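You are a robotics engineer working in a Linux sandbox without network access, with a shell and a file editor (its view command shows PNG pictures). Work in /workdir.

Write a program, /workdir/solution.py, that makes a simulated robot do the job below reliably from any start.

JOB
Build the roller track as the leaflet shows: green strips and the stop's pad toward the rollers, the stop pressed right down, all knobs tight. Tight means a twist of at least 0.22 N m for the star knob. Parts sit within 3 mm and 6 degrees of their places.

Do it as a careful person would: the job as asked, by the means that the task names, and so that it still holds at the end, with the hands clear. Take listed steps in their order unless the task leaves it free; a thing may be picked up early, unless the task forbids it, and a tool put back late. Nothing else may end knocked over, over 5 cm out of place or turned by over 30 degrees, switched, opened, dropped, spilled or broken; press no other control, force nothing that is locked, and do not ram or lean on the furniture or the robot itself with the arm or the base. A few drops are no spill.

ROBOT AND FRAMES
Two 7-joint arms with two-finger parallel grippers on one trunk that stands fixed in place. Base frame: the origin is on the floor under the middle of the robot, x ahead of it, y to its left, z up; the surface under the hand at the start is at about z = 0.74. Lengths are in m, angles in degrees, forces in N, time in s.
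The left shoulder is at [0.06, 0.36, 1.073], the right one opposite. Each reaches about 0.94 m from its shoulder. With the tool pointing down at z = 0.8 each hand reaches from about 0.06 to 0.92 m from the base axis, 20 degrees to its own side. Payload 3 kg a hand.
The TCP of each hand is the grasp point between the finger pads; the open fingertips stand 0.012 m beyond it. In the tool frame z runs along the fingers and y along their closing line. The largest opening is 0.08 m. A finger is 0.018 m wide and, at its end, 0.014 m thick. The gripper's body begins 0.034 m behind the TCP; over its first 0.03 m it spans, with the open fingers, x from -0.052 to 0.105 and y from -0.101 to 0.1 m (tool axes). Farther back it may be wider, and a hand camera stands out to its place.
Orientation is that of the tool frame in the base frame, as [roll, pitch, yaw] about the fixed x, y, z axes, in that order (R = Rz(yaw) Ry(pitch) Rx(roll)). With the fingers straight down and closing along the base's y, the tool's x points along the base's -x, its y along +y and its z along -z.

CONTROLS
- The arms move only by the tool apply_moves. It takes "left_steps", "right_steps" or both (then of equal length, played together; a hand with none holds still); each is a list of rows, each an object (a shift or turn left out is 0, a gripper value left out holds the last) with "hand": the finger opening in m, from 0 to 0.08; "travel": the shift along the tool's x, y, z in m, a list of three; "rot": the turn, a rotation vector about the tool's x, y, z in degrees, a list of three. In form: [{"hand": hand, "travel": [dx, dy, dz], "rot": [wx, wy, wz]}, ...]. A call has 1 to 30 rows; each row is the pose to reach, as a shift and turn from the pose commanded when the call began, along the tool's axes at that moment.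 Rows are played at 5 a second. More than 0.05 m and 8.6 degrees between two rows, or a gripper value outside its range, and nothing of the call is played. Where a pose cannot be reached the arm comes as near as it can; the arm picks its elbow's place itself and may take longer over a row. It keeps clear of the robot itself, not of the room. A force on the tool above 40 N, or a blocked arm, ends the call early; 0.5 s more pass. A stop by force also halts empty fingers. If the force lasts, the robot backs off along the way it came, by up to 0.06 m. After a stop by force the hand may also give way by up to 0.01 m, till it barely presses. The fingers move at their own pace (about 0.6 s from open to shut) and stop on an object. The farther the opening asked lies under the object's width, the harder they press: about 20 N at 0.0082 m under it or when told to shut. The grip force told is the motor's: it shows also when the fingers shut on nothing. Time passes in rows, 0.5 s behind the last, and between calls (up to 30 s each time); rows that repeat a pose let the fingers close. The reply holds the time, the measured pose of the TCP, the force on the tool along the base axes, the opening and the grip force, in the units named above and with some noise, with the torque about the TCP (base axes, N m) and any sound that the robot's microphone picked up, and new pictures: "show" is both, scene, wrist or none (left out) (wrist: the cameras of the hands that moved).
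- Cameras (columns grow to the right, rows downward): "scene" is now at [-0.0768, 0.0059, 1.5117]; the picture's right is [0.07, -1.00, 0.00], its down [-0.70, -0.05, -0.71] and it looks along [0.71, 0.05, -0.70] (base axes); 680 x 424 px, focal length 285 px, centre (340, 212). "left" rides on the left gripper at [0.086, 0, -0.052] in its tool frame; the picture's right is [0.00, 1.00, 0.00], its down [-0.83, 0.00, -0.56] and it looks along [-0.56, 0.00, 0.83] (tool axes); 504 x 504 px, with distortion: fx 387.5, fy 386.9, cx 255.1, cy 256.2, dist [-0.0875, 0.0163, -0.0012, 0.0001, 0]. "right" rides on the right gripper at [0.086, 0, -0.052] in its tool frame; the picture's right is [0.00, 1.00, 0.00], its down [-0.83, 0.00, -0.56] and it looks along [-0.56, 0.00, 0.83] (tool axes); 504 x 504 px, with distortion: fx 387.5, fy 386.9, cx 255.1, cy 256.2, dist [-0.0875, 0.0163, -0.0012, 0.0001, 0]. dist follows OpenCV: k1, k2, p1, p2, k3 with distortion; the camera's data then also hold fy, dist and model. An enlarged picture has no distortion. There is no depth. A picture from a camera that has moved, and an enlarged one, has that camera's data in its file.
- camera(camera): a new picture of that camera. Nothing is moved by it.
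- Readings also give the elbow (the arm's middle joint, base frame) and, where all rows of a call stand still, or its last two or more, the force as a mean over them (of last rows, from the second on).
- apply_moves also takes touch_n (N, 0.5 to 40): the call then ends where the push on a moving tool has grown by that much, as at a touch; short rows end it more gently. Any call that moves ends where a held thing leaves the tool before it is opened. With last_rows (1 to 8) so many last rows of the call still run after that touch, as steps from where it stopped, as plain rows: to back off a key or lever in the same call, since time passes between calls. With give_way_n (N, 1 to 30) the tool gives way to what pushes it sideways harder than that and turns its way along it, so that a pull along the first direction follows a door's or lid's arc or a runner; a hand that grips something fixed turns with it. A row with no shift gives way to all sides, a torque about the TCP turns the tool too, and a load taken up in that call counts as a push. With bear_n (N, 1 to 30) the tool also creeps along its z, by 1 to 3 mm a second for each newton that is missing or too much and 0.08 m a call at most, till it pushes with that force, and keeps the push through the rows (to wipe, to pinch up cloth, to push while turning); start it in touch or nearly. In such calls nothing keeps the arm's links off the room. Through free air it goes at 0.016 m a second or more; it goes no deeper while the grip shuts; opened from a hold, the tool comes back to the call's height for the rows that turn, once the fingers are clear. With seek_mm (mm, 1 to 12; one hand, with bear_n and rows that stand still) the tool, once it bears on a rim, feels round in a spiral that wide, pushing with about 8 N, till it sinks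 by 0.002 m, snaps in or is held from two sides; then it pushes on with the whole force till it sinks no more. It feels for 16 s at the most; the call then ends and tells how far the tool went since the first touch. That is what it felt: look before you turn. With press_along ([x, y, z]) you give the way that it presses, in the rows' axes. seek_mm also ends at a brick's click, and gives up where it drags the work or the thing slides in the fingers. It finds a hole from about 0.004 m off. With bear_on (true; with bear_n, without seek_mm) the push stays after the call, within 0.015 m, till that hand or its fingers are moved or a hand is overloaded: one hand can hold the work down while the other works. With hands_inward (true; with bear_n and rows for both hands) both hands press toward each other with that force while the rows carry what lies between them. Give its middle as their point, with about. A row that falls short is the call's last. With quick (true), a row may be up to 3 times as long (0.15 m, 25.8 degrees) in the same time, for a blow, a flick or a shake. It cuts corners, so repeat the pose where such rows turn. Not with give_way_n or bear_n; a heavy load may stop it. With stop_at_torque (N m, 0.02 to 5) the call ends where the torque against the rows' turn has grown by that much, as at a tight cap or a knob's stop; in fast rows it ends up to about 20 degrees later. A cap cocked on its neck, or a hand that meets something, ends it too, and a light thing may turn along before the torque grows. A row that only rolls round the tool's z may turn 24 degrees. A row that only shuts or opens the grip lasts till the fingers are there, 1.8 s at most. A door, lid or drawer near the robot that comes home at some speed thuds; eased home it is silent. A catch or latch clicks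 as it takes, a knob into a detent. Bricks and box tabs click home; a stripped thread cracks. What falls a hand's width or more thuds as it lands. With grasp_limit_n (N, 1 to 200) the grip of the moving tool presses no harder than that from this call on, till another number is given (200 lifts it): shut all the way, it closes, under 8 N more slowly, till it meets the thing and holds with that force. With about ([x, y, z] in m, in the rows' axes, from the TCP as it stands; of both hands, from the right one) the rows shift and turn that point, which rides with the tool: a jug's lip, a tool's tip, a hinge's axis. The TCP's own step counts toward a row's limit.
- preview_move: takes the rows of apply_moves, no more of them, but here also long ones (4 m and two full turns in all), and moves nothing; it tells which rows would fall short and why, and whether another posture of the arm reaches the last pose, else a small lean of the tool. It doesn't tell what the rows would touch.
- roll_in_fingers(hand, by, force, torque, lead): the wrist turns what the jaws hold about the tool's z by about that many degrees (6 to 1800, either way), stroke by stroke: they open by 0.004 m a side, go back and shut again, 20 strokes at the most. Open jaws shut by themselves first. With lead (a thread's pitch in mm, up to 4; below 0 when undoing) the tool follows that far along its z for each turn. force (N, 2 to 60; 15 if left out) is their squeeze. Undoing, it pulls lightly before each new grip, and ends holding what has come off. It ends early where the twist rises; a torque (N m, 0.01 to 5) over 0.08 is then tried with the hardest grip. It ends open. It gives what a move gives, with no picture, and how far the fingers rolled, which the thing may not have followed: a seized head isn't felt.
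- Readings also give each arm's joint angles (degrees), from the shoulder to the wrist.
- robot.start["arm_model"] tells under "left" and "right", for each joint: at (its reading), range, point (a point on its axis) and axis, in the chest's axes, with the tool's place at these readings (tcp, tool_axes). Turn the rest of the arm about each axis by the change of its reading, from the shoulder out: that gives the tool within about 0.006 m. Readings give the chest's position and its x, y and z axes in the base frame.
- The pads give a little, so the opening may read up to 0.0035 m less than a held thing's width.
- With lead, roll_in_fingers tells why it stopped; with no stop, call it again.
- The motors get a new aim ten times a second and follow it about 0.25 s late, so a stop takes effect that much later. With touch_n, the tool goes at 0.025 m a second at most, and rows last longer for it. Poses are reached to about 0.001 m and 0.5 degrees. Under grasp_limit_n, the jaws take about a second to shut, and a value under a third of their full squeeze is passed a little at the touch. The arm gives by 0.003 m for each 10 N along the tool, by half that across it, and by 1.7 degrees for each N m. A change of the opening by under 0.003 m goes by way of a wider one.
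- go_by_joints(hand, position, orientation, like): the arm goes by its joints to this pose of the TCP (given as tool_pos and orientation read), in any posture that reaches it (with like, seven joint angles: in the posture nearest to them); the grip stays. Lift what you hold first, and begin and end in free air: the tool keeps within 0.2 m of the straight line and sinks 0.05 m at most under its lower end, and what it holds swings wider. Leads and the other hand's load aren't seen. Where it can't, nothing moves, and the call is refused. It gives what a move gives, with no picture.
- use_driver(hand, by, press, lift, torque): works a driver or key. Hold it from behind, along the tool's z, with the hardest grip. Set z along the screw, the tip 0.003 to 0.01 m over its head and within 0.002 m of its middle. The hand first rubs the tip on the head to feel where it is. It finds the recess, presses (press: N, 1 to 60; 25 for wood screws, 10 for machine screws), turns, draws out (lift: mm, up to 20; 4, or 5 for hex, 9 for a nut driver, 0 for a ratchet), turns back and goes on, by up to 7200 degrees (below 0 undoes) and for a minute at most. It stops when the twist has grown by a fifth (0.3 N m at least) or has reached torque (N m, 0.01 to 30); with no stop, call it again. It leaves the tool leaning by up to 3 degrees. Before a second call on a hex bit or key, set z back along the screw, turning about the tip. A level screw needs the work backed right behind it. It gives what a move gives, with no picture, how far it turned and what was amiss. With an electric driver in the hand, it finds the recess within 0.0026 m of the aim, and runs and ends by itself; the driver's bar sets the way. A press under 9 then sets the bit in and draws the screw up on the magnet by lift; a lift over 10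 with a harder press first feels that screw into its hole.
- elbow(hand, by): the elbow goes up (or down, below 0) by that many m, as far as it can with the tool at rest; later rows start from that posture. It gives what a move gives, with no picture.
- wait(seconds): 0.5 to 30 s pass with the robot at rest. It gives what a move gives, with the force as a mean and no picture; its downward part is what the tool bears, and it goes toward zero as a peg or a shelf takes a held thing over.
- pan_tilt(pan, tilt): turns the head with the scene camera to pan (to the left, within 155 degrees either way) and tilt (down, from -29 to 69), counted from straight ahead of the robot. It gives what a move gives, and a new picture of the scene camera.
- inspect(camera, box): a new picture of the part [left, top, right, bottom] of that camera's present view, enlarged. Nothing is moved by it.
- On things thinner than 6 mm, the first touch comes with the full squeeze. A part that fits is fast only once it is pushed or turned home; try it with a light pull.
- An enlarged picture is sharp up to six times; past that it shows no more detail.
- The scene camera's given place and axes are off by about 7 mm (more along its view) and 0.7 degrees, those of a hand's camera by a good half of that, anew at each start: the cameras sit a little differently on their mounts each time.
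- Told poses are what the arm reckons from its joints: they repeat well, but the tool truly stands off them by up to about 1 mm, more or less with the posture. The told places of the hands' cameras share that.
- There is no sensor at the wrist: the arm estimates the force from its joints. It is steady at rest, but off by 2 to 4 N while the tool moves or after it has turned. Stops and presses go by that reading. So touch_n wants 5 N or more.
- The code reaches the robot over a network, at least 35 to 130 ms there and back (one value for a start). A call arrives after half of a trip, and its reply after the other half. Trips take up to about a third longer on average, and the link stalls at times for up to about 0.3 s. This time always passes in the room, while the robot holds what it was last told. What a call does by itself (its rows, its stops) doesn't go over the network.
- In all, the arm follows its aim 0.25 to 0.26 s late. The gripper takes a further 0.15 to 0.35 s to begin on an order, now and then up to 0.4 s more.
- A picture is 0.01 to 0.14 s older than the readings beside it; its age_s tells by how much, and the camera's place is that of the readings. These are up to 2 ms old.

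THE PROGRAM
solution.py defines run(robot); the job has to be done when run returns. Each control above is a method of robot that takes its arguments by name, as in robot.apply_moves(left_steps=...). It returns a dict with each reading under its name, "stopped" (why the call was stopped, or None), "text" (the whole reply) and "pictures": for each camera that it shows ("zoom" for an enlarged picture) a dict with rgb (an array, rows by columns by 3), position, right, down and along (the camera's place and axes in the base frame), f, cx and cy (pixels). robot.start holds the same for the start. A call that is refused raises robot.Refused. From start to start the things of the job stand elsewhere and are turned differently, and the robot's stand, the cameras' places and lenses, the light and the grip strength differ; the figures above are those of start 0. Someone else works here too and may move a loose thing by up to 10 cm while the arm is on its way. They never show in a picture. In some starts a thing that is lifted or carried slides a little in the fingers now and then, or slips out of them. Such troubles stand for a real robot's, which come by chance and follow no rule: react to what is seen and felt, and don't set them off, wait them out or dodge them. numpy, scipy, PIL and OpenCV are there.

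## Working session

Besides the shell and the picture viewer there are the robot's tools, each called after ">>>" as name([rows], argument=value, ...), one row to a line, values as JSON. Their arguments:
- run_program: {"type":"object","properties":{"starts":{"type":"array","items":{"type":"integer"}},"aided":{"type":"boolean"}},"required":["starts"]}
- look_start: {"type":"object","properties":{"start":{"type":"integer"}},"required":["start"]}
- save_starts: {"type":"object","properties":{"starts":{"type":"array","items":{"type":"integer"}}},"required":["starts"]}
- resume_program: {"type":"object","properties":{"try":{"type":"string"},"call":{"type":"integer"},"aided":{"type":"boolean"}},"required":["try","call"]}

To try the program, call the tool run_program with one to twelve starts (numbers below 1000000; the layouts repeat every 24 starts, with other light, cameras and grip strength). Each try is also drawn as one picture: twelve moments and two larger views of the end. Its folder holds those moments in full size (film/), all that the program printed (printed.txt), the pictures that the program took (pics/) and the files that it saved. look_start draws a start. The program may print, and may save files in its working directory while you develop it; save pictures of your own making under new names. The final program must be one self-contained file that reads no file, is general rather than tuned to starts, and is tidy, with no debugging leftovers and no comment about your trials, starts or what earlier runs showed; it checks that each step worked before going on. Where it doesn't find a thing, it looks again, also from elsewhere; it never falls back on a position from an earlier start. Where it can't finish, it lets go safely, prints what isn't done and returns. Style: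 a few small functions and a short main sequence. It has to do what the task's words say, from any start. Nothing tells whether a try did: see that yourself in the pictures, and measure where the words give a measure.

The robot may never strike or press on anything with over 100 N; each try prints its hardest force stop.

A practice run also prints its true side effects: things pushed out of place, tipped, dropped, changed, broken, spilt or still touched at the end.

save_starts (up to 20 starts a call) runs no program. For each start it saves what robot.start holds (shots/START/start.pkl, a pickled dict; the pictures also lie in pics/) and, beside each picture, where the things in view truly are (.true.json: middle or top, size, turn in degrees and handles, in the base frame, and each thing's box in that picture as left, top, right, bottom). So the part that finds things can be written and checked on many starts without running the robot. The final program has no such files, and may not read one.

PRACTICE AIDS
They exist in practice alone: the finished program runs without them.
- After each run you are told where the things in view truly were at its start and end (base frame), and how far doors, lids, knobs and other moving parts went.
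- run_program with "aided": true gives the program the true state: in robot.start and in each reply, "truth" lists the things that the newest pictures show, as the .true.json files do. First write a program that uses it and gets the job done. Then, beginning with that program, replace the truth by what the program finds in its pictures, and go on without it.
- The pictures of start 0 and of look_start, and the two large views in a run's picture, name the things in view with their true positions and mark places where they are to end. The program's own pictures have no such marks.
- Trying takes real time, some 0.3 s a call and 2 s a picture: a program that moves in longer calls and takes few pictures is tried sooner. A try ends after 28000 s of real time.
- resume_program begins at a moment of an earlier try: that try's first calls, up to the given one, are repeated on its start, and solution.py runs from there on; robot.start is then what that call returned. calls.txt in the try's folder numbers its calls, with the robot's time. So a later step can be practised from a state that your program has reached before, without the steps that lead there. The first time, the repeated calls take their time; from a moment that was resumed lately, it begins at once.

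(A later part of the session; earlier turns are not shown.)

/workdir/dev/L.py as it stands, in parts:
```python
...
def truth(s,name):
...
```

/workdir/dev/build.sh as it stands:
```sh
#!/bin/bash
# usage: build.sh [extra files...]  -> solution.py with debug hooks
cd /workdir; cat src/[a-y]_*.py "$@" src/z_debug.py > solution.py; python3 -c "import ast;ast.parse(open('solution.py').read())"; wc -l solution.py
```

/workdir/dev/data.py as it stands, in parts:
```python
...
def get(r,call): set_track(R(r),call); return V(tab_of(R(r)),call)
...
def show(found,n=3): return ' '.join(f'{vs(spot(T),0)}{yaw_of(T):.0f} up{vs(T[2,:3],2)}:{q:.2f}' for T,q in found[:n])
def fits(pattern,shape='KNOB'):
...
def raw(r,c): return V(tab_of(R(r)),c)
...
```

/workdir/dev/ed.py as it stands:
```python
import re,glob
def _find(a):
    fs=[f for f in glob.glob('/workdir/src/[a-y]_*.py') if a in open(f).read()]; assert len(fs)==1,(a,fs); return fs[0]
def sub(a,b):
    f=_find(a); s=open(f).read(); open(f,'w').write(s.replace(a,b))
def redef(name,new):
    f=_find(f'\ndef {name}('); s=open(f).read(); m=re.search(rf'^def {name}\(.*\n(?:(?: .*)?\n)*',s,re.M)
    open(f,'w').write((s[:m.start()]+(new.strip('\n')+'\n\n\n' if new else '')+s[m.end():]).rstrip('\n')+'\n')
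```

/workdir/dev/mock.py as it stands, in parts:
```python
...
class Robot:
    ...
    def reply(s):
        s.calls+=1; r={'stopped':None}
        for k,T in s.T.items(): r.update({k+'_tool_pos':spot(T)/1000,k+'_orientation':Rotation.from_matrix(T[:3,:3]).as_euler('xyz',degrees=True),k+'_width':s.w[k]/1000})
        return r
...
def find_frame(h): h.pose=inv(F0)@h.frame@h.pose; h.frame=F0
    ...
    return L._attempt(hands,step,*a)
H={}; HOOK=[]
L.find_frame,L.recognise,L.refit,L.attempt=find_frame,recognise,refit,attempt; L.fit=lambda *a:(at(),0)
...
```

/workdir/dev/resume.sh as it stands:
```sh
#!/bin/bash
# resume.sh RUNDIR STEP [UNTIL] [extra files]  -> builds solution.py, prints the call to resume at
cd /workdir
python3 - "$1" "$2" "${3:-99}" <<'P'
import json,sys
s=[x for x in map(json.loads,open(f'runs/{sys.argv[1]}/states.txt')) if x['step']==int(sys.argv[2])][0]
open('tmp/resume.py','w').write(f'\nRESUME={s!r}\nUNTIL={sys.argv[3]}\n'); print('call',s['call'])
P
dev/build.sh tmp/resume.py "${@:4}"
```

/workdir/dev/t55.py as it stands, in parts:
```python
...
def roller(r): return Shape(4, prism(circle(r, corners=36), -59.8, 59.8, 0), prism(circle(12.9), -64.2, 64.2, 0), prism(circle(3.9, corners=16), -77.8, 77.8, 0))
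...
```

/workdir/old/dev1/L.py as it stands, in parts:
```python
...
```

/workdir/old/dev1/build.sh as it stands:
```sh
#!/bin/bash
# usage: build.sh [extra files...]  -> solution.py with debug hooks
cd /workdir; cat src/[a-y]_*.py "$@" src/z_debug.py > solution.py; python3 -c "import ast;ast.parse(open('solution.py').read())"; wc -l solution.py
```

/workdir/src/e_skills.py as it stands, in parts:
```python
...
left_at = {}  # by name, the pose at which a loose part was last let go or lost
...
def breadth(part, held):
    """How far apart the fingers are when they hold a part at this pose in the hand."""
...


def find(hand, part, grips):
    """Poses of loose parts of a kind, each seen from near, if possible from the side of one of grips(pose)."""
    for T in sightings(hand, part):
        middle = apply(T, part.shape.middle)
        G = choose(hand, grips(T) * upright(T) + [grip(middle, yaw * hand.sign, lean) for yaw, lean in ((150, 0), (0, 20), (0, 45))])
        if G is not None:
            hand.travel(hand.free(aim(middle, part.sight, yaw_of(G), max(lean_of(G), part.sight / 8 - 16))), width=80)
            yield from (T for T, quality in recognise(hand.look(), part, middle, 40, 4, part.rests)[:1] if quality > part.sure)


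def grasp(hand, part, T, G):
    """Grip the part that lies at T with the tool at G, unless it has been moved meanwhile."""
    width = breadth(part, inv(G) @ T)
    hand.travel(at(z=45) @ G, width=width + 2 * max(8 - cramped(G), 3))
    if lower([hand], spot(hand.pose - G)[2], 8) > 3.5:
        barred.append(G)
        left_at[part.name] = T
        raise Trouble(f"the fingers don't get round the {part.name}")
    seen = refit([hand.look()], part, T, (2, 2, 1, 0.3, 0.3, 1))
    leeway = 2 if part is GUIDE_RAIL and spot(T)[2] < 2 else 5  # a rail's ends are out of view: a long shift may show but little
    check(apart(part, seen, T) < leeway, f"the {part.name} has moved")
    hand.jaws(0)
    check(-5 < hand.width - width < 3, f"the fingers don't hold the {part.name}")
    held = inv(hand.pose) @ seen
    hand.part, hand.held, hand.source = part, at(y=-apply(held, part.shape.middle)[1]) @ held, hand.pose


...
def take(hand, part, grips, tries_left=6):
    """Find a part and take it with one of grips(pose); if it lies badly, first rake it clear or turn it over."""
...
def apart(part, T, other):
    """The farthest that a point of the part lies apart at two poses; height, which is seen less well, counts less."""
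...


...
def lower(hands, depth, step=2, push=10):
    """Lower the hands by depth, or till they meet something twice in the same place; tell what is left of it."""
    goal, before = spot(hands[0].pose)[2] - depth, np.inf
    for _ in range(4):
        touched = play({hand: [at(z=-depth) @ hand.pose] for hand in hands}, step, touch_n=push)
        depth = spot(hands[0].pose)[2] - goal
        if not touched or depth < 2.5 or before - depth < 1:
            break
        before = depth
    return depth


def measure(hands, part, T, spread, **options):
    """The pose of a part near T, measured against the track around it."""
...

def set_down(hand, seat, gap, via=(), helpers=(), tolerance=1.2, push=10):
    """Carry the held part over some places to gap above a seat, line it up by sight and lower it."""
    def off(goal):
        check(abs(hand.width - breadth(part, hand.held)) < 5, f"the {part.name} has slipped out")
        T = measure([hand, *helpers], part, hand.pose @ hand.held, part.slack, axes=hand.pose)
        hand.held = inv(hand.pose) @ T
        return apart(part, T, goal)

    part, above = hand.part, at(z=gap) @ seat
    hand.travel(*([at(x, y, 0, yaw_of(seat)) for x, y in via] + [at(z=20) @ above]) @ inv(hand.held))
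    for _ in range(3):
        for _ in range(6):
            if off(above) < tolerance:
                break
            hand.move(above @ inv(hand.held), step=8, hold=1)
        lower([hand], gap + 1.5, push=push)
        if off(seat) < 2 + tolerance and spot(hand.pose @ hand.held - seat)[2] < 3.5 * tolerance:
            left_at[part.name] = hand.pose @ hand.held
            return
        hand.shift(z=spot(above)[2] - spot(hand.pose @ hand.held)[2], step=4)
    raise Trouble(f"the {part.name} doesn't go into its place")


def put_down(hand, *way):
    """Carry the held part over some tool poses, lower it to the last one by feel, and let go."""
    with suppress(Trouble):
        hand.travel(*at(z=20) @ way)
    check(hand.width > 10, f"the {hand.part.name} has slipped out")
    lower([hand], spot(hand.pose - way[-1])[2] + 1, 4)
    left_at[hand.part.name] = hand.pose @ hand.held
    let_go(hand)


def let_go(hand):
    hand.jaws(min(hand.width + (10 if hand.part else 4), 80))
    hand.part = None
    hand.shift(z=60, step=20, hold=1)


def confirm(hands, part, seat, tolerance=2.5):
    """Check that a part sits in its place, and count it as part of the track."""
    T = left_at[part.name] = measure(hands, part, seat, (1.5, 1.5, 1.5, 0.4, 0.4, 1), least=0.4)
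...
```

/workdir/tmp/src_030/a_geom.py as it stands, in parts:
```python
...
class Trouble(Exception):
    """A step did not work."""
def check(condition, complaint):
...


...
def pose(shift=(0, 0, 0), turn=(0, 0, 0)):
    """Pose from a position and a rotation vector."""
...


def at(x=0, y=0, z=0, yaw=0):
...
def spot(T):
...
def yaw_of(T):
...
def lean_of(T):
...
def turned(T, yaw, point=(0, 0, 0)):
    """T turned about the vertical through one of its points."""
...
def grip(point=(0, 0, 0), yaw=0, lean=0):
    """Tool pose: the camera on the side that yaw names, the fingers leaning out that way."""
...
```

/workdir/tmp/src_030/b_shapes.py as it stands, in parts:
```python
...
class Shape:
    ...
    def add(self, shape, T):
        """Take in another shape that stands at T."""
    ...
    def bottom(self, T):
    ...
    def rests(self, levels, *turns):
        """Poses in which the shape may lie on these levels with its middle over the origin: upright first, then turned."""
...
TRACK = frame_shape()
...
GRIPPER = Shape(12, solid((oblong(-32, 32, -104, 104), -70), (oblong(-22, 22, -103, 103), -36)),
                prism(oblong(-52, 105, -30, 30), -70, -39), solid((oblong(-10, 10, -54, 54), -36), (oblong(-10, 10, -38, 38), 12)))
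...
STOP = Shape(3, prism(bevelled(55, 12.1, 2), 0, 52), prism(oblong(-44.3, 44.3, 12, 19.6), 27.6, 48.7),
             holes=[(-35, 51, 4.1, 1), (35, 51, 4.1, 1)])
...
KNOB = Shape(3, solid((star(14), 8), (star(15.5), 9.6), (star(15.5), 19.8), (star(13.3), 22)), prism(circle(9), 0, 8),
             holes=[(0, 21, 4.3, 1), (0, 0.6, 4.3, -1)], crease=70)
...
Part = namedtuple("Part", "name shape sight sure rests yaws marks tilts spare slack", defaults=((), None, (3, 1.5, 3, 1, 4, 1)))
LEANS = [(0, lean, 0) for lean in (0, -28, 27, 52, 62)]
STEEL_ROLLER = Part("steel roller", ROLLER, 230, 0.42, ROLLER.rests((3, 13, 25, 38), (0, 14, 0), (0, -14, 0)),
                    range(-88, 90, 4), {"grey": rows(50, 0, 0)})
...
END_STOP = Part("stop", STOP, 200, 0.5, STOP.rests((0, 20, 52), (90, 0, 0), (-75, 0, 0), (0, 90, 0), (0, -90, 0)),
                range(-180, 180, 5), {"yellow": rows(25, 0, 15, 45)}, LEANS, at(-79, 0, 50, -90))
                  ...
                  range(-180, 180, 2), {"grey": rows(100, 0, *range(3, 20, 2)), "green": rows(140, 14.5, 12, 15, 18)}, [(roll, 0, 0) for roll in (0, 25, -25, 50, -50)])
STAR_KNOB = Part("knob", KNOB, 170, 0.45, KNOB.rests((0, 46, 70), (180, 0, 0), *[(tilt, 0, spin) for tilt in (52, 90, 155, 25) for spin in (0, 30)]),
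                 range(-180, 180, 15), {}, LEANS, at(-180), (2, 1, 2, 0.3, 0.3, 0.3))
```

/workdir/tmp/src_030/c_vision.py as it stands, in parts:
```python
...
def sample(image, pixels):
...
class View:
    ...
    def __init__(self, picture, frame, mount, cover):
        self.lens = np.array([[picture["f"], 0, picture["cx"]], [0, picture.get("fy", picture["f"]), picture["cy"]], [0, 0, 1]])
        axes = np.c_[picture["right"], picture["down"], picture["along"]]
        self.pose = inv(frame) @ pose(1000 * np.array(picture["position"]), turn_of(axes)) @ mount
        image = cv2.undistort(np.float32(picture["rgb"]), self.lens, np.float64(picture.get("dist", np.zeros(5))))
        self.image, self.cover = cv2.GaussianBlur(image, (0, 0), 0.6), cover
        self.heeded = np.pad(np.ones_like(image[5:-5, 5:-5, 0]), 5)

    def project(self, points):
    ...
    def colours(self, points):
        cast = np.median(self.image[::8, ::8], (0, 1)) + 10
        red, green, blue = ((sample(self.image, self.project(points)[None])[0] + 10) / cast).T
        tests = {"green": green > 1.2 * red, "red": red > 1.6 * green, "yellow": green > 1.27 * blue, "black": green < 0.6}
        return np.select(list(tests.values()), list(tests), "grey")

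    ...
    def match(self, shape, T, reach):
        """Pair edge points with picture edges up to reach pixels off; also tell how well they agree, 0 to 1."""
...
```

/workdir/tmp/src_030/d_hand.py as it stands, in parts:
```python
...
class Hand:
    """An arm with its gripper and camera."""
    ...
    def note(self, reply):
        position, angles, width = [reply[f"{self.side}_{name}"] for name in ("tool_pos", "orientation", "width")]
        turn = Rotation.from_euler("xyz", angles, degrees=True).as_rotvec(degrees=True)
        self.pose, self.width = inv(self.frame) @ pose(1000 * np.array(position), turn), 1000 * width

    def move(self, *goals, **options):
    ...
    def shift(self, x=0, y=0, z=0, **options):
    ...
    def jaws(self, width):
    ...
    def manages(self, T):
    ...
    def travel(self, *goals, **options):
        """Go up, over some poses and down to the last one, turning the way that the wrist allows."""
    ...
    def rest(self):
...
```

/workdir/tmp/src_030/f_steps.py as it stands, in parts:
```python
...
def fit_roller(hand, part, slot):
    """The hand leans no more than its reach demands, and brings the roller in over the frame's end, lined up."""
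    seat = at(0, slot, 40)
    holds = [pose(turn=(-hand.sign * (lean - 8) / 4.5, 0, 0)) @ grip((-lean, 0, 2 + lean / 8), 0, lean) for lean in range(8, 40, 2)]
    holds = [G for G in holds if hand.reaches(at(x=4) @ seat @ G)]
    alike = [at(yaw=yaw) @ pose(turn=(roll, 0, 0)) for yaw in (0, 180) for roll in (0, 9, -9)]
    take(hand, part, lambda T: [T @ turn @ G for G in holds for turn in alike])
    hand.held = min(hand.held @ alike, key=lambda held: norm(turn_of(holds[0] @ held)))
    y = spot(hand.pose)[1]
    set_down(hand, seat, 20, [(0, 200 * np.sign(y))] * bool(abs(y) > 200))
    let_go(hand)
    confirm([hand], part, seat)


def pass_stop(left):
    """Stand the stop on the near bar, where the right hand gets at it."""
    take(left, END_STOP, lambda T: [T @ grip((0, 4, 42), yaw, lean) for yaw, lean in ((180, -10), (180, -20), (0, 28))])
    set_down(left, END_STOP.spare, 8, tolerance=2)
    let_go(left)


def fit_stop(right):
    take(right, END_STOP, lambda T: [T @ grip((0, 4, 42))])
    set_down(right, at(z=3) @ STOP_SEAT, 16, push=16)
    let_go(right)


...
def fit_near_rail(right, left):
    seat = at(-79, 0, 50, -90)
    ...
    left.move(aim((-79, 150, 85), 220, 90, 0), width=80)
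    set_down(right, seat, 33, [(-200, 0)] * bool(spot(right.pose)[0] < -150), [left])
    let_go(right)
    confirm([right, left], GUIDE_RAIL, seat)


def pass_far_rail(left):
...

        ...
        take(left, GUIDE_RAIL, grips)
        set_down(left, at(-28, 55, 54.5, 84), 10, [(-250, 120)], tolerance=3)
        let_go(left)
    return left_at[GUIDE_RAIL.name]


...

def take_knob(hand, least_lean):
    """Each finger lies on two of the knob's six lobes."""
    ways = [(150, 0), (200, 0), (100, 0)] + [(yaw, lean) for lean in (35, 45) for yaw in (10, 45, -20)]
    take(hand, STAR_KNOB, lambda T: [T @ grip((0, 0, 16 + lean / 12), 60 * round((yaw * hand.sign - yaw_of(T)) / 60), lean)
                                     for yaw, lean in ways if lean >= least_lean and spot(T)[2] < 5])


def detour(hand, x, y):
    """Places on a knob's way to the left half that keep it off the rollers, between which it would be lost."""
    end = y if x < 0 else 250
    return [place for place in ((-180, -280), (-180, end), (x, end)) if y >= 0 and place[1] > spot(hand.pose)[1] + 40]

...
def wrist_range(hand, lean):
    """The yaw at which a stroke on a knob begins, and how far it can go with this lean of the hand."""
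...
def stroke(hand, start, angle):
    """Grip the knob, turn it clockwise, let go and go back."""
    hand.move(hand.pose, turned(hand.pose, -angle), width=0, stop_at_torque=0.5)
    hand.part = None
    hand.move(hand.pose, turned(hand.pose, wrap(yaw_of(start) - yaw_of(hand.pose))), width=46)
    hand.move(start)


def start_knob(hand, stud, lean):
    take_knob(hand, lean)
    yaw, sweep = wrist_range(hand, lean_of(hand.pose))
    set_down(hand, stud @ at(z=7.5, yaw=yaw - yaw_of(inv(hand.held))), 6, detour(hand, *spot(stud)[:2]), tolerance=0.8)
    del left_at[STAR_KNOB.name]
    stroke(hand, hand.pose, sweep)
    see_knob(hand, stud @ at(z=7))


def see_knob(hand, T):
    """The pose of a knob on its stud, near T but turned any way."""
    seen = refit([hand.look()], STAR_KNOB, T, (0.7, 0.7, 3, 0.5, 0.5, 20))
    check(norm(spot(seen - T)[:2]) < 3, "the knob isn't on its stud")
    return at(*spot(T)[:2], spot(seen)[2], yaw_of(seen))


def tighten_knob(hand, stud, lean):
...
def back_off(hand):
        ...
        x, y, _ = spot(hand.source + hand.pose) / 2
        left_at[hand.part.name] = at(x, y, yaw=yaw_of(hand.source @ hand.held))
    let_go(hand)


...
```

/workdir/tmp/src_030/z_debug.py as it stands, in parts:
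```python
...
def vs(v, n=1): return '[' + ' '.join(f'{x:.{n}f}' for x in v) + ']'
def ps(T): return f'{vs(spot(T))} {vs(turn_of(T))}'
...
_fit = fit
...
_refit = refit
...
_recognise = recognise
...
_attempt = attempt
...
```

```bash
cd /workdir/dev && export OMP_NUM_THREADS=1 && python3 - <<'E'
from ed import *
sub('''        self.image, self.cover = cv2.GaussianBlur(image, (0, 0), 0.6), cover
''','''        self.rgb, self.cover = cv2.GaussianBlur(image, (0, 0), 0.6), cover
        self.image = self.rgb - 80 * np.exp(-self.rgb / 40)  # more contrast in the dark
''')
sub('''np.median(self.image[::8, ::8], (0, 1))''','''np.median(self.rgb[::8, ::8], (0, 1))''')
sub('''((sample(self.image, self.project(points)[None])[0] + 10)''','''((sample(self.rgb, self.project(points)[None])[0] + 10)''')
E
sed -i 's/v\.image/v.rgb/' ../src/z_debug.py data.py; python3 - <<'E'
from t55 import *
RS=[roller(r) for r in (15,14.6,14.2)]
H=collections.defaultdict(list)
for r,c,k,n,T,sp in jobs:
    if n=='ROLLER': v=raw(r,c); H[k].append([L._fit([v],s,T,sp,5)[1] for s in RS])
    if k=='STOP measure':
        q=L._fit([raw(r,c)],STOP,T,sp,5)[1]
        if q<.5: print(r,c,q,ps(T))
for k,o in H.items(): print(f'{k:20}{len(o):4}',*[vs(np.percentile(c,(0,10,50)),2) for c in np.array(o).T])
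for c in 142,147,154,159,162,166,168,174:
    v=get('030_90',c); e,d=spot(v.pose),v.pose[:3,2]; print(c,show(L._recognise(v,STEEL_ROLLER,e-d*(e[2]-18)/d[2],40,4,STEEL_ROLLER.rests),1))
E
```

```text
030_89 166 0.2507352906169577 [-0.7 -188.2 54.4] [0.1 0.8 0.4]
seen roller           72 [0.44 0.52 0.59] [0.41 0.48 0.56] [0.37 0.44 0.51]
bad                    3 [0.46 0.47 0.51] [0.49 0.49 0.50] [0.45 0.45 0.46]
ROLLER grasp          19 [0.49 0.53 0.61] [0.42 0.48 0.60] [0.38 0.40 0.56]
ROLLER measure       119 [0.34 0.52 0.66] [0.24 0.44 0.55] [0.23 0.34 0.51]
142 [-60 -310 18]-2 up[-0.00 -0.00 1.00]:0.50
147 [-61 -310 18]-2 up[-0.00 -0.00 1.00]:0.47
154 [-60 -311 18]-2 up[-0.00 0.00 1.00]:0.54
159 [-60 -310 18]-2 up[-0.00 -0.00 1.00]:0.51
162 
166 [-61 -310 18]-2 up[-0.00 0.00 1.00]:0.47
168 
174 [-61 -311 18]-2 up[-0.00 0.00 1.00]:0.48
```

```bash
cd /workdir/dev && export OMP_NUM_THREADS=1 && ./lb 030_start89 160 176 x | cut -c1-130; python3 - <<'E'
from ed import *
sub('ROLLER, 230, 0.42','ROLLER, 230, 0.39')
from data import *
for r,c,k,T0,T,q in fits('030_start89','STOP'):
    if 160<c<172 and k=='measure': v=raw(r,c); T1=L._refit([v],END_STOP,T0,END_STOP.slack,axes=v.tool); print(c,ps(T1),v.match(STOP,T1,2)[3])
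E
for s in 86; do grep -n "w [34][0-9]\.[0-9] 0\.[0-9]" ../runs/030_start$s/log.txt | awk '{for(i=1;i<=NF;i++) if($i=="F") {f=$(i+3)+0; if (f>5.5 && NR<60) print}}' | sed 's/ q \[.*//; s/ M \[[^]]*\]//' | head -3; done
```

```text
  grasp 0161_r STOP n2 d [-0.6 0.4 -1] [0 0 0] at [-79.7 0.4 48.9] [-0.1 0 -89.9] q 0.74
  m 0164_r STOP n2 d [0.4 -0.9 1] [0.1 -0.5 0.1] at [0 -191.8 75.8] [0.2 -0.3 -0.3] q 0.80 F[-0.5 -0.2 -1.1]0.51
  m 0166_r STOP n2 d [-0.5 0.3 0] [0 0.8 -0.1] at [-0.7 -188.2 54.4] [0.1 0.8 0.4] q 0.70 F[-0.2 -1.2 -1.5]0.46
  m 0168_r STOP n2 d [0.2 0.1 -0.6] [0 -0.6 -0.2] at [0.3 -191.3 54.9] [0 -0.7 -0.2] q 0.72 F[0.1 -0.7 -0.6]0.46
  m 0170_r STOP n2 d [-0.3 -0.1 -0.1] [0.1 0.2 0] at [0 -190.1 55.1] [-0.1 0.3 -0.2] q 0.79 F[0.4 -0.7 -0.5]0.47
  m 0172_r STOP n2 d [-0.2 0.1 0.1] [-0.1 0.3 0.1] at [-0.1 -189.8 41.1] [-0.2 0.6 0] q 0.72 F[0.2 -0.8 -0.2]0.45
STEP 10 press_stop right call 174 12:02:17
164 [-0.5 -192.2 75.0] [0.1 0.2 -0.1] 0.7645726995892442
166 [-0.7 -189.4 52.8] [0.1 0.3 0.3] 0.7635864885658168
168 [0.3 -192.1 54.5] [-0.1 -0.6 -0.1] 0.7424928109294172
170 [0.5 -190.9 54.5] [-0.1 0.1 -0.2] 0.7436464970064744
91:  #85 r 153.6 [-62.7 -249.8 25.7] yaw -2.4 lean 16.9 F [-1.6 -0.5 8.0] w 44.7 0.0
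172:  #163 l 288.8 [-73.2 479.4 87.2] yaw 171.4 lean 10.3 F [-0.3 -0.1 9.6] w 47.3 0.2
```

```bash
cd /workdir/dev && export OMP_NUM_THREADS=1 && python3 - <<'E'
from ed import *
redef('set_down','''
def miss(hand, goal, helpers):
    """Look at the held part, and tell how far it is from a pose."""
    check(abs(hand.width - breadth(hand.part, hand.held)) < 5, f"the {hand.part.name} has slipped out")
    T = measure([hand, *helpers], hand.part, hand.pose @ hand.held, hand.part.slack, axes=hand.pose)
    hand.held = inv(hand.pose) @ T
    return apart(hand.part, T, goal)


def carry(hand, goal, via):
    """Carry the held part over some places to a little above a pose."""
    hand.travel(*([at(x, y, 0, yaw_of(goal)) for x, y in via] + [at(z=20) @ goal]) @ inv(hand.held))


def line_up(hand, goal, tolerance, helpers=()):
    """Bring the held part to a pose by sight."""
    for _ in range(6):
        if miss(hand, goal, helpers) < tolerance:
            break
        hand.move(goal @ inv(hand.held), step=8, hold=1)


def set_down(hand, seat, gap, via=(), helpers=(), tolerance=1.2, push=10):
    """Line the held part up gap above a seat, lower it, and let go once it is seen to sit there."""
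    above = at(z=gap) @ seat
    carry(hand, above, via)
    for _ in range(3):
        line_up(hand, above, tolerance, helpers)
        lower([hand], gap + 1.5, push=push)
        if miss(hand, seat, helpers) < 2 + tolerance and spot(hand.pose @ hand.held - seat)[2] < 3.5 * tolerance:
            return let_go(hand)
        hand.shift(z=spot(above - hand.pose @ hand.held)[2], step=4)
    raise Trouble(f"the {hand.part.name} doesn't go into its place")
''')
sub('''    left_at[hand.part.name] = hand.pose @ hand.held
    let_go(hand)
''','''    let_go(hand)
''')
redef('let_go','''
def let_go(hand):
    if hand.part:
        left_at[hand.part.name] = hand.pose @ hand.held
    hand.jaws(min(hand.width + (10 if hand.part else 4), 80))
    hand.part = None
    hand.shift(z=60, step=20, hold=1)
''')
sub('''        left_at[hand.part.name] = at(x, y, yaw=yaw_of(hand.source @ hand.held))
''','''        left_at[hand.part.name] = at(x, y, yaw=yaw_of(hand.source @ hand.held))
        hand.part = None
''')
for a in ("* bool(abs(y) > 200))\n","tolerance=2)\n","push=16)\n","< -150), [left])\n"): sub(a+"    let_go("+("hand" if 'abs' in a else 'left' if 'tol' in a else 'right')+")\n",a)
sub("tolerance=3)\n        let_go(left)\n","tolerance=3)\n")
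sub("check(-5 < hand.width - width < 3,","check(abs(hand.width - width) < 4.5,")
sub('''for name in ("tool_pos", "orientation", "width")]''','''for name in ("tool_pos", "orientation", "width", "wrist_force")]''')
sub("position, angles, width = [","position, angles, width, self.force = [")
redef('start_knob','''
def start_knob(hand, stud, lean):
    """Set a knob on its stud and turn it; let go only if its thread then stands a light pull."""
    take_knob(hand, lean)
    yaw, _ = wrist_range(hand, lean_of(hand.pose))
    above = stud @ at(z=13.5, yaw=yaw - yaw_of(inv(hand.held)))
    carry(hand, above, detour(hand, *spot(stud)[:2]))
    line_up(hand, above, 0.8)
    height, idle = spot(hand.pose)[2], hand.force[2]
    lower([hand], 9)
    hand.move(turned(hand.pose, -46, spot(hand.held)), stop_at_torque=0.5)
    hand.shift(z=height - 1 - spot(hand.pose)[2], step=2, hold=2)
    check(hand.force[2] < idle - 8, "the knob's thread hasn't taken")
    hand.part = None
    let_go(hand)
''')
sub('''stop_at_torque=0.5)
    hand.part = None
    hand.move(hand.pose, turned''','''stop_at_torque=0.5)
    hand.move(hand.pose, turned''')
E
sed -i "s/k+'_width':s.w\[k\]\/1000}/k+'_width':s.w[k]\/1000,k+'_wrist_force':[0,0,-9*s.calls]}/" mock.py; python3 mock.py 0; cat > ../tmp/x.py <<'E'

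CAP=99999
OFFS=[(0,4),(2,0),(0,-1.5),(0,0)]
_line_up=line_up
def line_up(hand,goal,*a):
    _line_up(hand,goal,*a)
    if OFFS: hand.shift(*OFFS.pop(0))
def tighten_knob(hand,stud,lean):
    hand.move(stud @ grip((0, 0, 59), wrist_range(hand, lean)[0], lean),width=46) if 0 else None; TRACK.add(KNOB,stud@at(z=7))
E
./resume.sh 030_start84 14 99 tmp/x.py
```

```text
0 251 1708  
    14 start_knob: left load-frame [79 112 95]-40 
    16 start_knob: right load-frame [-79 -112 92]-41 
    18 start_knob: right load-frame [-79 112 95]-6 
    20 start_knob: right load-frame [79 -112 95]-6
call 262
1117 solution.py
```

>>> resume_program(try="030_start84", call=262)

```text
start 84: the program ran to its end; ended at 1594 s after 197 calls; force stops 1, the hardest at 41 N; side effects: none; picture: runs/031_start84/film.png
truly, at the start (base frame, m): steel roller middle [0.727, 0.357, 0.76], turned -64.0 degrees; steel roller middle [0.777, 0.252, 0.76], turned -64.0 degrees; steel roller middle [0.736, -0.241, 0.76], turned -90.0 degrees; steel roller middle [0.736, -0.299, 0.76], turned -90.0 degrees; brake roller middle [0.752, 0.305, 0.76], turned -64.0 degrees; steel roller middle [0.736, -0.357, 0.76], turned -90.0 degrees; guide rail middle [0.583, 0.222, 0.75], turned -84.0 degrees; guide rail middle [0.579, -0.21, 0.75], turned -100.0 degrees; star knob middle [0.612, -0.427, 0.751], turned -117.0 degrees; star knob middle [0.707, -0.458, 0.751], turned -110.0 degrees; star knob middle [0.794, -0.427, 0.751], turned -94.0 degrees; star knob middle [0.941, -0.35, 0.751], turned -54.0 degrees; end stop middle [0.626, 0.451, 0.766], turned -73.0 degrees; roller cradle middle [0.736, -0.299, 0.749], turned -90.0 degrees; roller cradle middle [0.752, 0.305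, 0.749], turned -64.0 degrees
truly, at the end (base frame, m): steel roller middle [0.827, 0.096, 0.78], turned -90.0 degrees; steel roller middle [0.827, 0.152, 0.78], turned -90.0 degrees; steel roller middle [0.827, 0.04, 0.78], turned -90.0 degrees; steel roller middle [0.826, -0.016, 0.78], turned -90.0 degrees; brake roller middle [0.827, -0.072, 0.78], turned -90.0 degrees; steel roller middle [0.828, -0.128, 0.78], turned -90.0 degrees; guide rail middle [0.903, 0.012, 0.8], turned 90.0 degrees; guide rail middle [0.751, 0.012, 0.8], turned -90.0 degrees; star knob middle [0.906, 0.124, 0.828], turned 177.0 degrees; star knob middle [0.707, -0.458, 0.751], turned -110.0 degrees; star knob middle [0.794, -0.427, 0.751], turned -94.0 degrees; star knob middle [0.941, -0.35, 0.751], turned -54.0 degrees; end stop middle [0.827, -0.174, 0.802], turned -90.0 degrees; roller cradle middle [0.736, -0.299, 0.749], turned -90.0 degrees; roller cradle middle [0.751, 0.306, 0.749], turned -64.0 degrees
start_knob: the knob's thread hasn't taken
start_knob: the knob's thread hasn't taken
start_knob: the knob's thread hasn't taken
start_knob: no loose knob is found within reach
start_knob: no loose knob is found within reach
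start_knob: no loose knob is found within reach
start_knob: no loose knob is found within reach
Not done: start_knob, tighten_knob
```

```bash
cd /workdir && dev/lb 031_start84 270 322 | cut -c1-128 | grep -v "w 80\|w 79\|w 4[0-9]"
```

```text
  grasp 0271_l KNOB n2 d [-0.5 -0.1 0.7] [0 0 0] at [-181.3 0.9 -1] [0 0 -178.7] q 0.85
 #272 l 506.8 [-180.6 0.8 17.8] 1 34.9 F [1.2 0.1 -0.6] w 32.4 32
 #273 l 513.5 [78.9 147.8 117.2] 6.2 35.2 F [0.6 1.3 0.6] w 32.4 31.8
 #274 l 514.9 [79.2 113.1 122.7] 6.3 35.2 F [0.7 0.1 -1.3] w 32.4 31.8
  m 0275_l KNOB n2 d [-0.4 1.7 -0.6] [0 0 0] at [78.2 114.7 103.3] [0.5 -0.2 -173.4] q 0.68 F[0.2 -1 0.2]0.73
 #276 l 517 [80.1 110.6 102.5] 6.3 34.7 F [-0.3 -0.2 -0.1] w 32.4 31.7
  m 0277_l KNOB n2 d [-0.2 -0.1 0.4] [0 0 0] at [78.7 112.1 83.5] [-0.3 -0.2 -173.4] q 0.63 F[0 -0.7 0.4]0.60
 #278 l 518.6 [80.5 114.3 102.7] 6.3 34.7 F [0.6 -0.1 -1.1] w 32.4 32.1
 #279 l 520.2 [81.1 114.6 98] 6.3 34.9 F [-0.7 0.9 5.4] w 32.1 31.8
 #280 l 522 [79.3 113.7 97.9] -40.2 34.8 F [0.4 -1.1 5.3] w 32.1 31.2
 #281 l 523.4 [79 113.7 97.9] -40.2 34.5 F [0.1 -1.1 0.6] w 32.1 30.7
TROUBLE 281 the knob's thread hasn't taken
 #282 l 527.5 [-180.7 0.4 37.7] 1 34.9 F [-0.7 -0.3 0.2] w 32.1 30.7
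 #283 l 529.3 [-179.9 -0.2 17.7] 1.4 34.9 F [0.3 -0.1 2] w 32.1 31
 seen 0287_l knob [-180.9 1 -1.6]-56:0.83
  grasp 0290_l KNOB n2 d [-0.4 -0.3 0.5] [0 0 -0.1] at [-181.2 0.7 -1.1] [0 0 -55.8] q 0.76
 #291 l 540.8 [-180.8 1 17.1] 4.6 35.1 F [0.4 -0.2 0.3] w 32.4 31.9
 #292 l 548.4 [79.5 146.3 115.9] 6 35.4 F [1.5 -0.1 -0.3] w 32.4 31.4
 #293 l 549.9 [79.7 111.5 121.9] 6 35.3 F [0.9 0.5 -1] w 32.4 32.4
  m 0294_l KNOB n2 d [-0.6 1.6 -0.6] [0 0 0] at [78.7 113 103] [0 -0.3 -54.5] q 0.69 F[0 -1 0.2]0.69
 #295 l 551.9 [79.8 110.5 102.2] 6.1 34.8 F [1.3 -0.8 -0.6] w 32.4 31.4
  m 0296_l KNOB n2 d [0 -0.3 0.4] [0 0 0] at [78.7 111.7 83.8] [-0.4 0.1 -54.4] q 0.66 F[0 -0.3 0.1]0.63
 #297 l 553.4 [81.5 110.9 101.4] 6 34.8 F [0.2 -0.3 -1.2] w 32.4 31.9
 #298 l 555.3 [82 111.1 95.9] 6 34.8 F [1 -0.1 0.8] w 32.1 32.4 TOUCH
 #299 l 556.3 [82 111.1 95.9] 6 35 F [-3.9 1 6.2] w 32.1 31.8
 #300 l 558.3 [80.5 109.3 95.3] -40 35.5 F [-0.7 -1.2 2.8] w 32.1 32.2
 #301 l 559.9 [80.5 109.6 96] -40 35.1 F [0.4 -1.4 -1.1] w 32.1 31.4
TROUBLE 301 the knob's thread hasn't taken
 #302 l 563.9 [-181.6 2.2 39.6] 4.4 34.6 F [-0.2 0.2 -1.1] w 32.1 32.3
 #303 l 565.8 [-180.5 1.8 17.5] 4.4 34.6 F [1.3 -0.8 2] w 32.1 32
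 seen 0307_l knob [-183.2 2.6 -1.6]-169:0.83
  grasp 0310_l KNOB n2 d [-0.2 -0.2 0.5] [0 0 0] at [-183.4 2.4 -1.1] [0 0 -169.1] q 0.77
 #311 l 577.4 [-183.9 2.3 17.3] 10.9 34.8 F [-1.2 1.2 0] w 32.4 32
 #312 l 584.1 [78.6 147.2 116.6] 6.2 35 F [-0.9 1.8 -0.9] w 32.4 31.9
 #313 l 585.5 [78.6 112.3 122.2] 6.2 35 F [1.1 1.9 -1.4] w 32.4 31.8
  m 0314_l KNOB n2 d [-0.7 1.9 -0.4] [0 0 0] at [78.4 114.2 103.4] [0.3 -0.2 -173.9] q 0.74 F[0 -0.8 0.4]0.72
 #315 l 587.6 [79.1 110.6 102.6] 5.9 34.8 F [0.6 -0.2 -1.2] w 32.4 32.1
  m 0316_l KNOB n2 d [0.3 -0.8 0.3] [0 0 0] at [79.2 111.8 84.1] [-0.1 0.4 -173.9] q 0.72 F[-0.1 -0.6 0.1]0.55
 #317 l 589.2 [79.6 108.8 102.7] 5.9 34.8 F [0.4 1.3 -0.4] w 32.4 31.7
 #318 l 590.9 [79.8 110.9 96.6] 6 34.9 F [-1 3 3.8] w 31.9 32
 #319 l 592.7 [79.4 109.9 96.5] -40.1 34.9 F [0.6 1 5.8] w 31.9 31.7
 #320 l 594.3 [79.4 109.9 96.5] -40.1 34.9 F [5.3 2.3 -2.2] w 31.9 31.4
TROUBLE 320 the knob's thread hasn't taken
 #321 l 595.4 [77.4 112 99.4] -39.3 34.3 F [6.2 -0.5 -1.2] w 31.9 31.4 stopped in row 3 (left hand): the force on the tool passe
TROUBLE 321 stopped in row 3 (left hand): the force on the tool passed its limit at 41 N (the readings are from after the stop);
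 #322 l 596.7 [77.4 112 99.4] -39.3 34.3 F [0.3 -0.7 0.3] w 31.9 32.2 TOUCH
```

```bash
cd /workdir/dev && export OMP_NUM_THREADS=1 && python3 - <<'E'
from ed import *
sub('''for name in ("tool_pos", "orientation", "width", "wrist_force")]''','''for name in ("tool_pos", "orientation", "width")]''')
sub("position, angles, width, self.force = [","position, angles, width = [")
sub("if not touched or depth < 2.5 or before - depth < 1:","if not touched or abs(depth) < 2.5 or abs(before - depth) < 1:")
sub("Lower the hands by depth, or till they meet something twice in the same place; tell what is left of it.","Lower the hands by depth (below 0: raise them), or till they are held up twice in the same place; tell what is left of it.")
redef('start_knob','''
def start_knob(hand, stud, lean):
    """Set a knob on its stud, unless one was left on it, and turn it; let go only if its thread then stands a light pull."""
    if norm(spot(left_at.get(STAR_KNOB.name, at()) - stud)) > 15:
        take_knob(hand, lean)
        yaw, _ = wrist_range(hand, lean_of(hand.pose))
        above = stud @ at(z=13.5, yaw=yaw - yaw_of(inv(hand.held)))
        carry(hand, above, detour(hand, *spot(stud)[:2]))
        line_up(hand, above, 0.8)
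        lower([hand], 9)
        hand.move(turned(hand.pose, -46, spot(hand.held)), stop_at_torque=0.5)
        check(lower([hand], -22, push=12) < -13, "the knob's thread hasn't taken")
        let_go(hand)
    del left_at[STAR_KNOB.name]
''')
E
sed -i "s/,k+'_wrist_force':\[0,0,-9\*s.calls\]//; s/^H={}; HOOK=\[\]/H={}; HOOK=[]; _lower=lower; L.lower=lambda h,d,*a,**k: d if d<-10 else _lower(h,d,*a,**k)/" mock.py; python3 mock.py 0 | head -1; sed -i 's/^OFFS=.*/OFFS=[(0,4),(0,-1.5),(3,0),(-1.5,0),(-3,0),(0,1.5),(1.5,0)]/' ../tmp/x.py; ./resume.sh 030_start84 14 99 tmp/x.py
```

```text
0 247 1683 
call 262
1116 solution.py
```

>>> resume_program(try="030_start84", call=262)

```text
start 84: the program ran to its end; ended at 2044 s after 268 calls; force stops 1, the hardest at 40 N; side effects: none; picture: runs/032_start84/film.png
truly, at the start (base frame, m): steel roller middle [0.727, 0.357, 0.76], turned -64.0 degrees; steel roller middle [0.777, 0.252, 0.76], turned -64.0 degrees; steel roller middle [0.736, -0.241, 0.76], turned -90.0 degrees; steel roller middle [0.736, -0.299, 0.76], turned -90.0 degrees; brake roller middle [0.752, 0.305, 0.76], turned -64.0 degrees; steel roller middle [0.736, -0.357, 0.76], turned -90.0 degrees; guide rail middle [0.583, 0.222, 0.75], turned -84.0 degrees; guide rail middle [0.579, -0.21, 0.75], turned -100.0 degrees; star knob middle [0.612, -0.427, 0.751], turned -117.0 degrees; star knob middle [0.707, -0.458, 0.751], turned -110.0 degrees; star knob middle [0.794, -0.427, 0.751], turned -94.0 degrees; star knob middle [0.941, -0.35, 0.751], turned -54.0 degrees; end stop middle [0.626, 0.451, 0.766], turned -73.0 degrees; roller cradle middle [0.736, -0.299, 0.749], turned -90.0 degrees; roller cradle middle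 [0.752, 0.305, 0.749], turned -64.0 degrees
truly, at the end (base frame, m): steel roller middle [0.827, 0.096, 0.78], turned -90.0 degrees; steel roller middle [0.827, 0.152, 0.78], turned -90.0 degrees; steel roller middle [0.827, 0.04, 0.78], turned -90.0 degrees; steel roller middle [0.826, -0.016, 0.78], turned -90.0 degrees; brake roller middle [0.827, -0.072, 0.78], turned -90.0 degrees; steel roller middle [0.828, -0.128, 0.78], turned -90.0 degrees; guide rail middle [0.903, 0.012, 0.8], turned 90.0 degrees; guide rail middle [0.751, 0.012, 0.8], turned -90.0 degrees; star knob middle [0.906, 0.124, 0.828], turned 176.0 degrees; star knob middle [0.748, -0.1, 0.828], turned -6.0 degrees; star knob middle [0.748, 0.124, 0.828], turned -113.0 degrees; star knob middle [0.941, -0.35, 0.751], turned -54.0 degrees; end stop middle [0.827, -0.174, 0.802], turned -90.0 degrees; roller cradle middle [0.736, -0.299, 0.749], turned -90.0 degrees; roller cradle middle [0.751, 0.306, 0.749], turned -64.0 degrees
start_knob: stopped in row 6 (left hand): the force on the tool passed its limit at 40 N (the readings are from after the stop); the commanded pose is now the measured one
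start_knob: the knob's thread hasn't taken
start_knob: no loose knob is found within reach
start_knob: no loose knob is found within reach
start_knob: no loose knob is found within reach
start_knob: no loose knob is found within reach
start_knob: no loose knob is found within reach
start_knob: no loose knob is found within reach
start_knob: the fingers don't get round the knob
Not done: start_knob, tighten_knob
```

```bash
cd /workdir && dev/lb 032_start84 270 522 | cut -c1-88 | grep "TROUBLE\|STEP\| [0-9.]*\] .* w 3" | grep -v " [1-4][0-9]\(\.[0-9]\)\?\] \| 12[0-9]\(\.[0-9]\)\?\] "
```

```text
 #273 l 514.4 [79 146.6 116.6] 5.9 34.9 F [-0.3 -0.3 -1.3] w 32.4 32.2
 #276 l 518 [80 110.6 102.3] 5.8 34.9 F [-0.2 -0.6 -0.8] w 32.4 32.1
 #278 l 519.6 [79.8 114.2 102.5] 5.9 35 F [1.6 -0.6 -0.4] w 32.4 31.8
 #279 l 521.2 [80 114.2 97.3] 5.9 35.1 F [-2.2 1.1 6.6] w 32.4 32
 #280 l 522.9 [78.5 111 96.1] -26.9 35.6 F [2.5 -2.3 -1.6] w 31.9 30.2 stopped in row 6 
TROUBLE 280 stopped in row 6 (left hand): the force on the tool passed its limit at 40 N
 #291 l 548.6 [79 147.4 116.1] 5.9 35.2 F [1.3 -1.2 -0.8] w 32.4 31.7
 #294 l 552.5 [79.7 110.2 102.6] 6.2 35.2 F [2 -0.9 0.5] w 32.4 31.9
 #296 l 554 [79.8 109.2 102.8] 6.2 35.2 F [1.3 -1 -0.3] w 32.4 32.3
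 #297 l 556 [79.9 110.9 97.1] 6.2 35.2 F [-2.7 2.4 1.3] w 31.9 31.8 TOUCH
 #298 l 557 [79.9 110.9 97.1] 6.3 35.2 F [-6.3 5.7 5.3] w 31.9 32.1
 #299 l 558.8 [79.6 110.3 96.7] -39.7 35.3 F [2.1 -0.4 4.8] w 31.9 32.1
 #300 l 560.9 [79.6 110.3 96.7] -39.7 35.2 F [4.6 -1.3 0.1] w 31.9 32.1 TOUCH
 #301 l 562.6 [79.6 110.3 96.7] -39.7 35.2 F [5.4 -1.1 -1] w 31.9 31.4 TOUCH
STEP 15 tighten_knob left call 303 13:52:32
STEP 16 start_knob right call 303 13:52:32
 #316 r 593.4 [-76.2 -111.9 98.8] 5 0.2 F [0.7 2.9 -0.3] w 32.4 32.2
 #318 r 595.4 [-74.1 -111.7 98.9] 5 0.3 F [1.5 3.5 0.2] w 32.4 31.9
 #319 r 597 [-72.2 -111 95.6] 5 0.5 F [-0.3 -0.1 7] w 32.4 32
 #320 r 598.8 [-72.7 -113.7 94.8] -40.9 0.4 F [0 -0.5 8.7] w 31.9 32.1
 #321 r 601.6 [-73.8 -113.2 111.8] -40.9 0.4 F [-0.9 -0.8 -1.5] w 31.9 32
TROUBLE 321 the knob's thread hasn't taken
 #334 r 628.6 [-77.6 -112.2 97.2] 4.9 0.2 F [0.9 3.7 1.3] w 32.7 31.2
 #336 r 632 [-78.8 -111.3 97.2] 4.9 0.2 F [1.8 4.2 1] w 32.4 31.5
 #338 r 633.8 [-79.8 -111.4 97.2] 4.9 0.2 F [1.9 3.3 0.7] w 32.4 31.5
 #339 r 635.4 [-79.4 -111.8 92.5] 4.8 0.2 F [-0.1 0.4 5.1] w 31.9 29.2
 #340 r 637.2 [-79.1 -111.2 92.2] -40.8 0.5 F [0.7 0.2 6.3] w 31.9 29.1
 #341 r 639.1 [-79.2 -111.2 92.3] -40.8 0.4 F [1 0.4 0] w 31.9 30.2 TOUCH
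 #342 r 640.4 [-79.2 -111.2 92.3] -40.8 0.3 F [0.6 0.1 0.7] w 31.9 29.3 TOUCH
STEP 17 tighten_knob right call 344 13:54:15
STEP 18 start_knob right call 344 13:54:15
 #354 r 665.7 [-168.7 112.7 89.4] 40 34.7 F [-1 0.2 -0.2] w 33.2 31.9
 #357 r 671.2 [-78.6 113 101.8] 40.2 35 F [-0.9 0.1 0] w 33.2 31.4
 #359 r 673 [-81.6 113.6 102.1] 40.2 35 F [0.6 0.6 0.9] w 33.2 31.9
 #360 r 675.1 [-80.4 111.4 96.5] 40.1 35.1 F [2.6 -1.1 -2] w 32.9 31.6 TOUCH
 #361 r 676.1 [-80.4 111.4 96.5] 40 35.2 F [0.8 -3.6 4.9] w 32.9 31.3
 #362 r 677.9 [-80.7 112.1 96] -5.9 35.1 F [-1.1 -6.8 7] w 32.9 32.4
 #363 r 679.9 [-80.7 112.1 96] -5.8 34.9 F [-3.6 -2.5 -3.9] w 32.9 31.9 TOUCH
 #364 r 681.6 [-80.4 112.5 97.4] -5.8 34.9 F [-5.5 -2.8 -6.8] w 32.7 32 TOUCH
 #365 r 683.5 [-79.6 112.3 100.8] -5.8 34.9 F [-2.4 -2 -6.5] w 31.9 32.5 TOUCH
 #366 r 685.4 [-79.6 112.3 100.8] -5.7 34.9 F [-5.8 -3.3 -9.5] w 31.9 32 TOUCH
STEP 19 tighten_knob left call 368 13:54:58
STEP 20 start_knob right call 370 13:55:00
```

```bash
cd /workdir && dev/lb 032_start84 370 378 | cut -c1-128; dev/lb 032_start84 515 530 | cut -c1-158 | tail -12; cd dev; python3 mock.py 12 | head -1; python3 - <<'E'
import mock
from mock import *
mock.R=R=Robot(0); h=Hand(R,'right'); find_frame(h)
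print(sorted((round(o[0]-827),round(o[1]-12)) for n in range(24) for o in truth(n,'star knob'))[-8:])
for lean in 35,45,50,55:
    print(lean,[max(x for x in range(60,170) if h.manages(grip((x,-362,16+lean/12-1),yaw,lean))) for yaw in (0,10,20,30,40)], GRIPPER.bottom(grip((0,0,16+lean/12),0,lean)).round(1))
E
```

```text
 #370 r 692.4 [-199.7 -400.5 259.5] -90 0.3 F [-1.5 -0.7 -0.2] w 79.9 0.1
STEP 20 start_knob right call 370 13:55:00
 #371 r 694.9 [-90.5 -350.8 331.6] -90.1 25 F [-0.4 0.1 0.6] w 79.9 0
 seen 0372_r knob [116.9 -361.3 0.1]92:0.57
 #373 r 698.7 [-169.7 -263.7 331.9] -160 25 F [0 -2.6 0.5] w 79.9 0.1
 seen 0374_r knob
 #375 r 704.3 [-1.1 -7.2 328.7] -10.2 25 F [0.2 -0.6 -0.5] w 79.9 0.1
 seen 0376_r knob
 #377 r 737.2 [-90.6 -349.9 331.9] -89.7 24.9 F [-0.4 -0.1 -0.6] w 79.9 0.1
 seen 0378_r knob [116.9 -361.2 0.1]-88:0.69 [167.9 -201 -0.3]-30:0.34
 #520 r 2006.9 [-60.9 -16.8 151.2] 0.2 19.9 F [-1 -0.9 -0.2] w 79.9 0.1
 seen 0521_r knob [-38.1 -19.9 63.9]-173:0.35 up[0 1 0]
 #522 r 2020.5 [-39 -108.8 148.8] -149.9 5.3 F [-1.5 -2.3 0.1] w 79.9 0
 seen 0523_r knob [-39.8 -136.3 60.8]-176:0.50 up[0.5 0.9 0.1] [0.3 -133.7 58.4]-179:0.42 up[0 1 0.1]
 #524 r 2031.6 [-40 -125.3 111.9] 91.1 0.1 F [-2.7 -6.5 1.3] w 36.7 0.1
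 #525 r 2032.8 [-39.6 -125.6 111.8] 91.2 0 F [1.1 -0.9 0.1] w 36.7 0.1 TOUCH
 #526 r 2034 [-39.5 -125.5 111.8] 91.2 0 F [-0.7 -1.7 0.2] w 36.7 0 TOUCH
 #527 r 2035.4 [-39.5 -125.5 111.8] 91.2 0.1 F [-0.4 -1.2 -1.6] w 40.8 0
 #528 r 2037 [-40 -125.5 171.2] 91.2 0.1 F [-1.3 0.8 -0.5] w 40.8 0.1
 #529 r 2038.3 [-39.9 -125.4 200.5] 91.2 0.1 F [-0.4 -0.7 0.4] w 79.7 0.1
 #530 r 2043.7 [-199.9 -400.1 259.8] -90 0.2 F [0.1 6 0.4] w 79.7 0.1
END 530 14:29:23
12 246 1664 
[(74, -460), (75, -384), (77, -482), (83, -410), (87, -335), (92, -500), (92, -483), (114, -362)]
35 [109, 108, 105, 100, 92] 3.4
45 [116, 116, 114, 109, 101] 4.2
50 [116, 116, 116, 112, 104] 4.8
55 [114, 115, 117, 114, 106] 0.4
```

```bash
cd /workdir/dev && export OMP_NUM_THREADS=1 && python3 - <<'E'
from ed import *
sub("lower([hand], -22, push=12) < -13","lower([hand], -20, 1.2) < -11")
redef('take_knob','''
def take_knob(hand, least_lean):
    """Take a knob from the table, each finger on two of its six lobes; a far one with the very fingertips."""
    def grips(T):
        return [T @ at(yaw=60 * round((yaw * hand.sign - yaw_of(T)) / 60)) @ grip((-short, 0, 16 + lean / 12), 0, lean)
                for yaw, lean, short in ways if lean >= least_lean and spot(T)[2] < 5]

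    ways = [(yaw, 0, 0) for yaw in (150, 200, 100)]
    ways += [(yaw, lean, short) for lean, short in ((35, 0), (45, 0), (45, 5), (45, 10)) for yaw in (10, 45, -20)]
    take(hand, STAR_KNOB, grips)
''')
sub("[grip(middle, yaw * hand.sign, lean) for","[grip(middle - (15, 0, 0), yaw * hand.sign, lean) for")
sub('''KNOB.rests((0, 46, 70), (180, 0, 0), *[(tilt, 0, spin) for tilt in (52, 90, 155, 25) for spin in (0, 30)]),
''','''KNOB.rests((0,), *TUMBLES, (90, 0, 0), (90, 0, 30)) + KNOB.rests((46, 70), *TUMBLES),
''')
sub('''LEANS = [''','''TUMBLES = [(180, 0, 0)] + [(tilt, 0, spin) for tilt in (52, 155, 25) for spin in (0, 30)]
LEANS = [''')
E
python3 mock.py 12 | head -1; cd ..; for d in runs/02[1459]_* runs/030_*; do awk -v d=$d '/^STEP/{s=$3} /TROUBLE.*left the tool/{print s, substr(d,6)}' $d/log.txt; done | sort | awk '{a[$1]=a[$1]" "$2} END{for(k in a) print k, a[k]}' | sed 's/start\([0-9]\)/\1/g'
```

```text
12 246 1664 
fit_roller  024_25 024_37 025_59 025_59 025_63 029_79
pass_stop  024_25
pass_knob  025_56 029_79
fit_stop  029_72
pass_far_rail  024_29 025_55
start_knob  024_25 024_45 025_70 029_79 029_80 029_80 030_87 030_87 030_93 030_93
```

```bash
cd /workdir/dev && cat > ../tmp/x.py <<'E'

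CAP=420
def PRE(left,right):
    right.rest()
    for roll,(x,y,yaw) in ((40,(-150,400,150)),(-40,(-70,420,200))):
        take(left, END_STOP, lambda T: [T @ grip((0, 4, 42), yaw, lean) for yaw, lean in ((180, -10), (180, -20), (0, 28))])
        left.travel(grip((x,y,72),yaw)@pose(turn=(roll,0,0))); left.jaws(80); left.shift(z=70); left.part=None; left_at['stop']=at(x,y,0,yaw-180)
        _attempt((left,right), pass_stop, left)
E
./resume.sh 030_start85 8 8 tmp/x.py
```

```text
call 140
1120 solution.py
```

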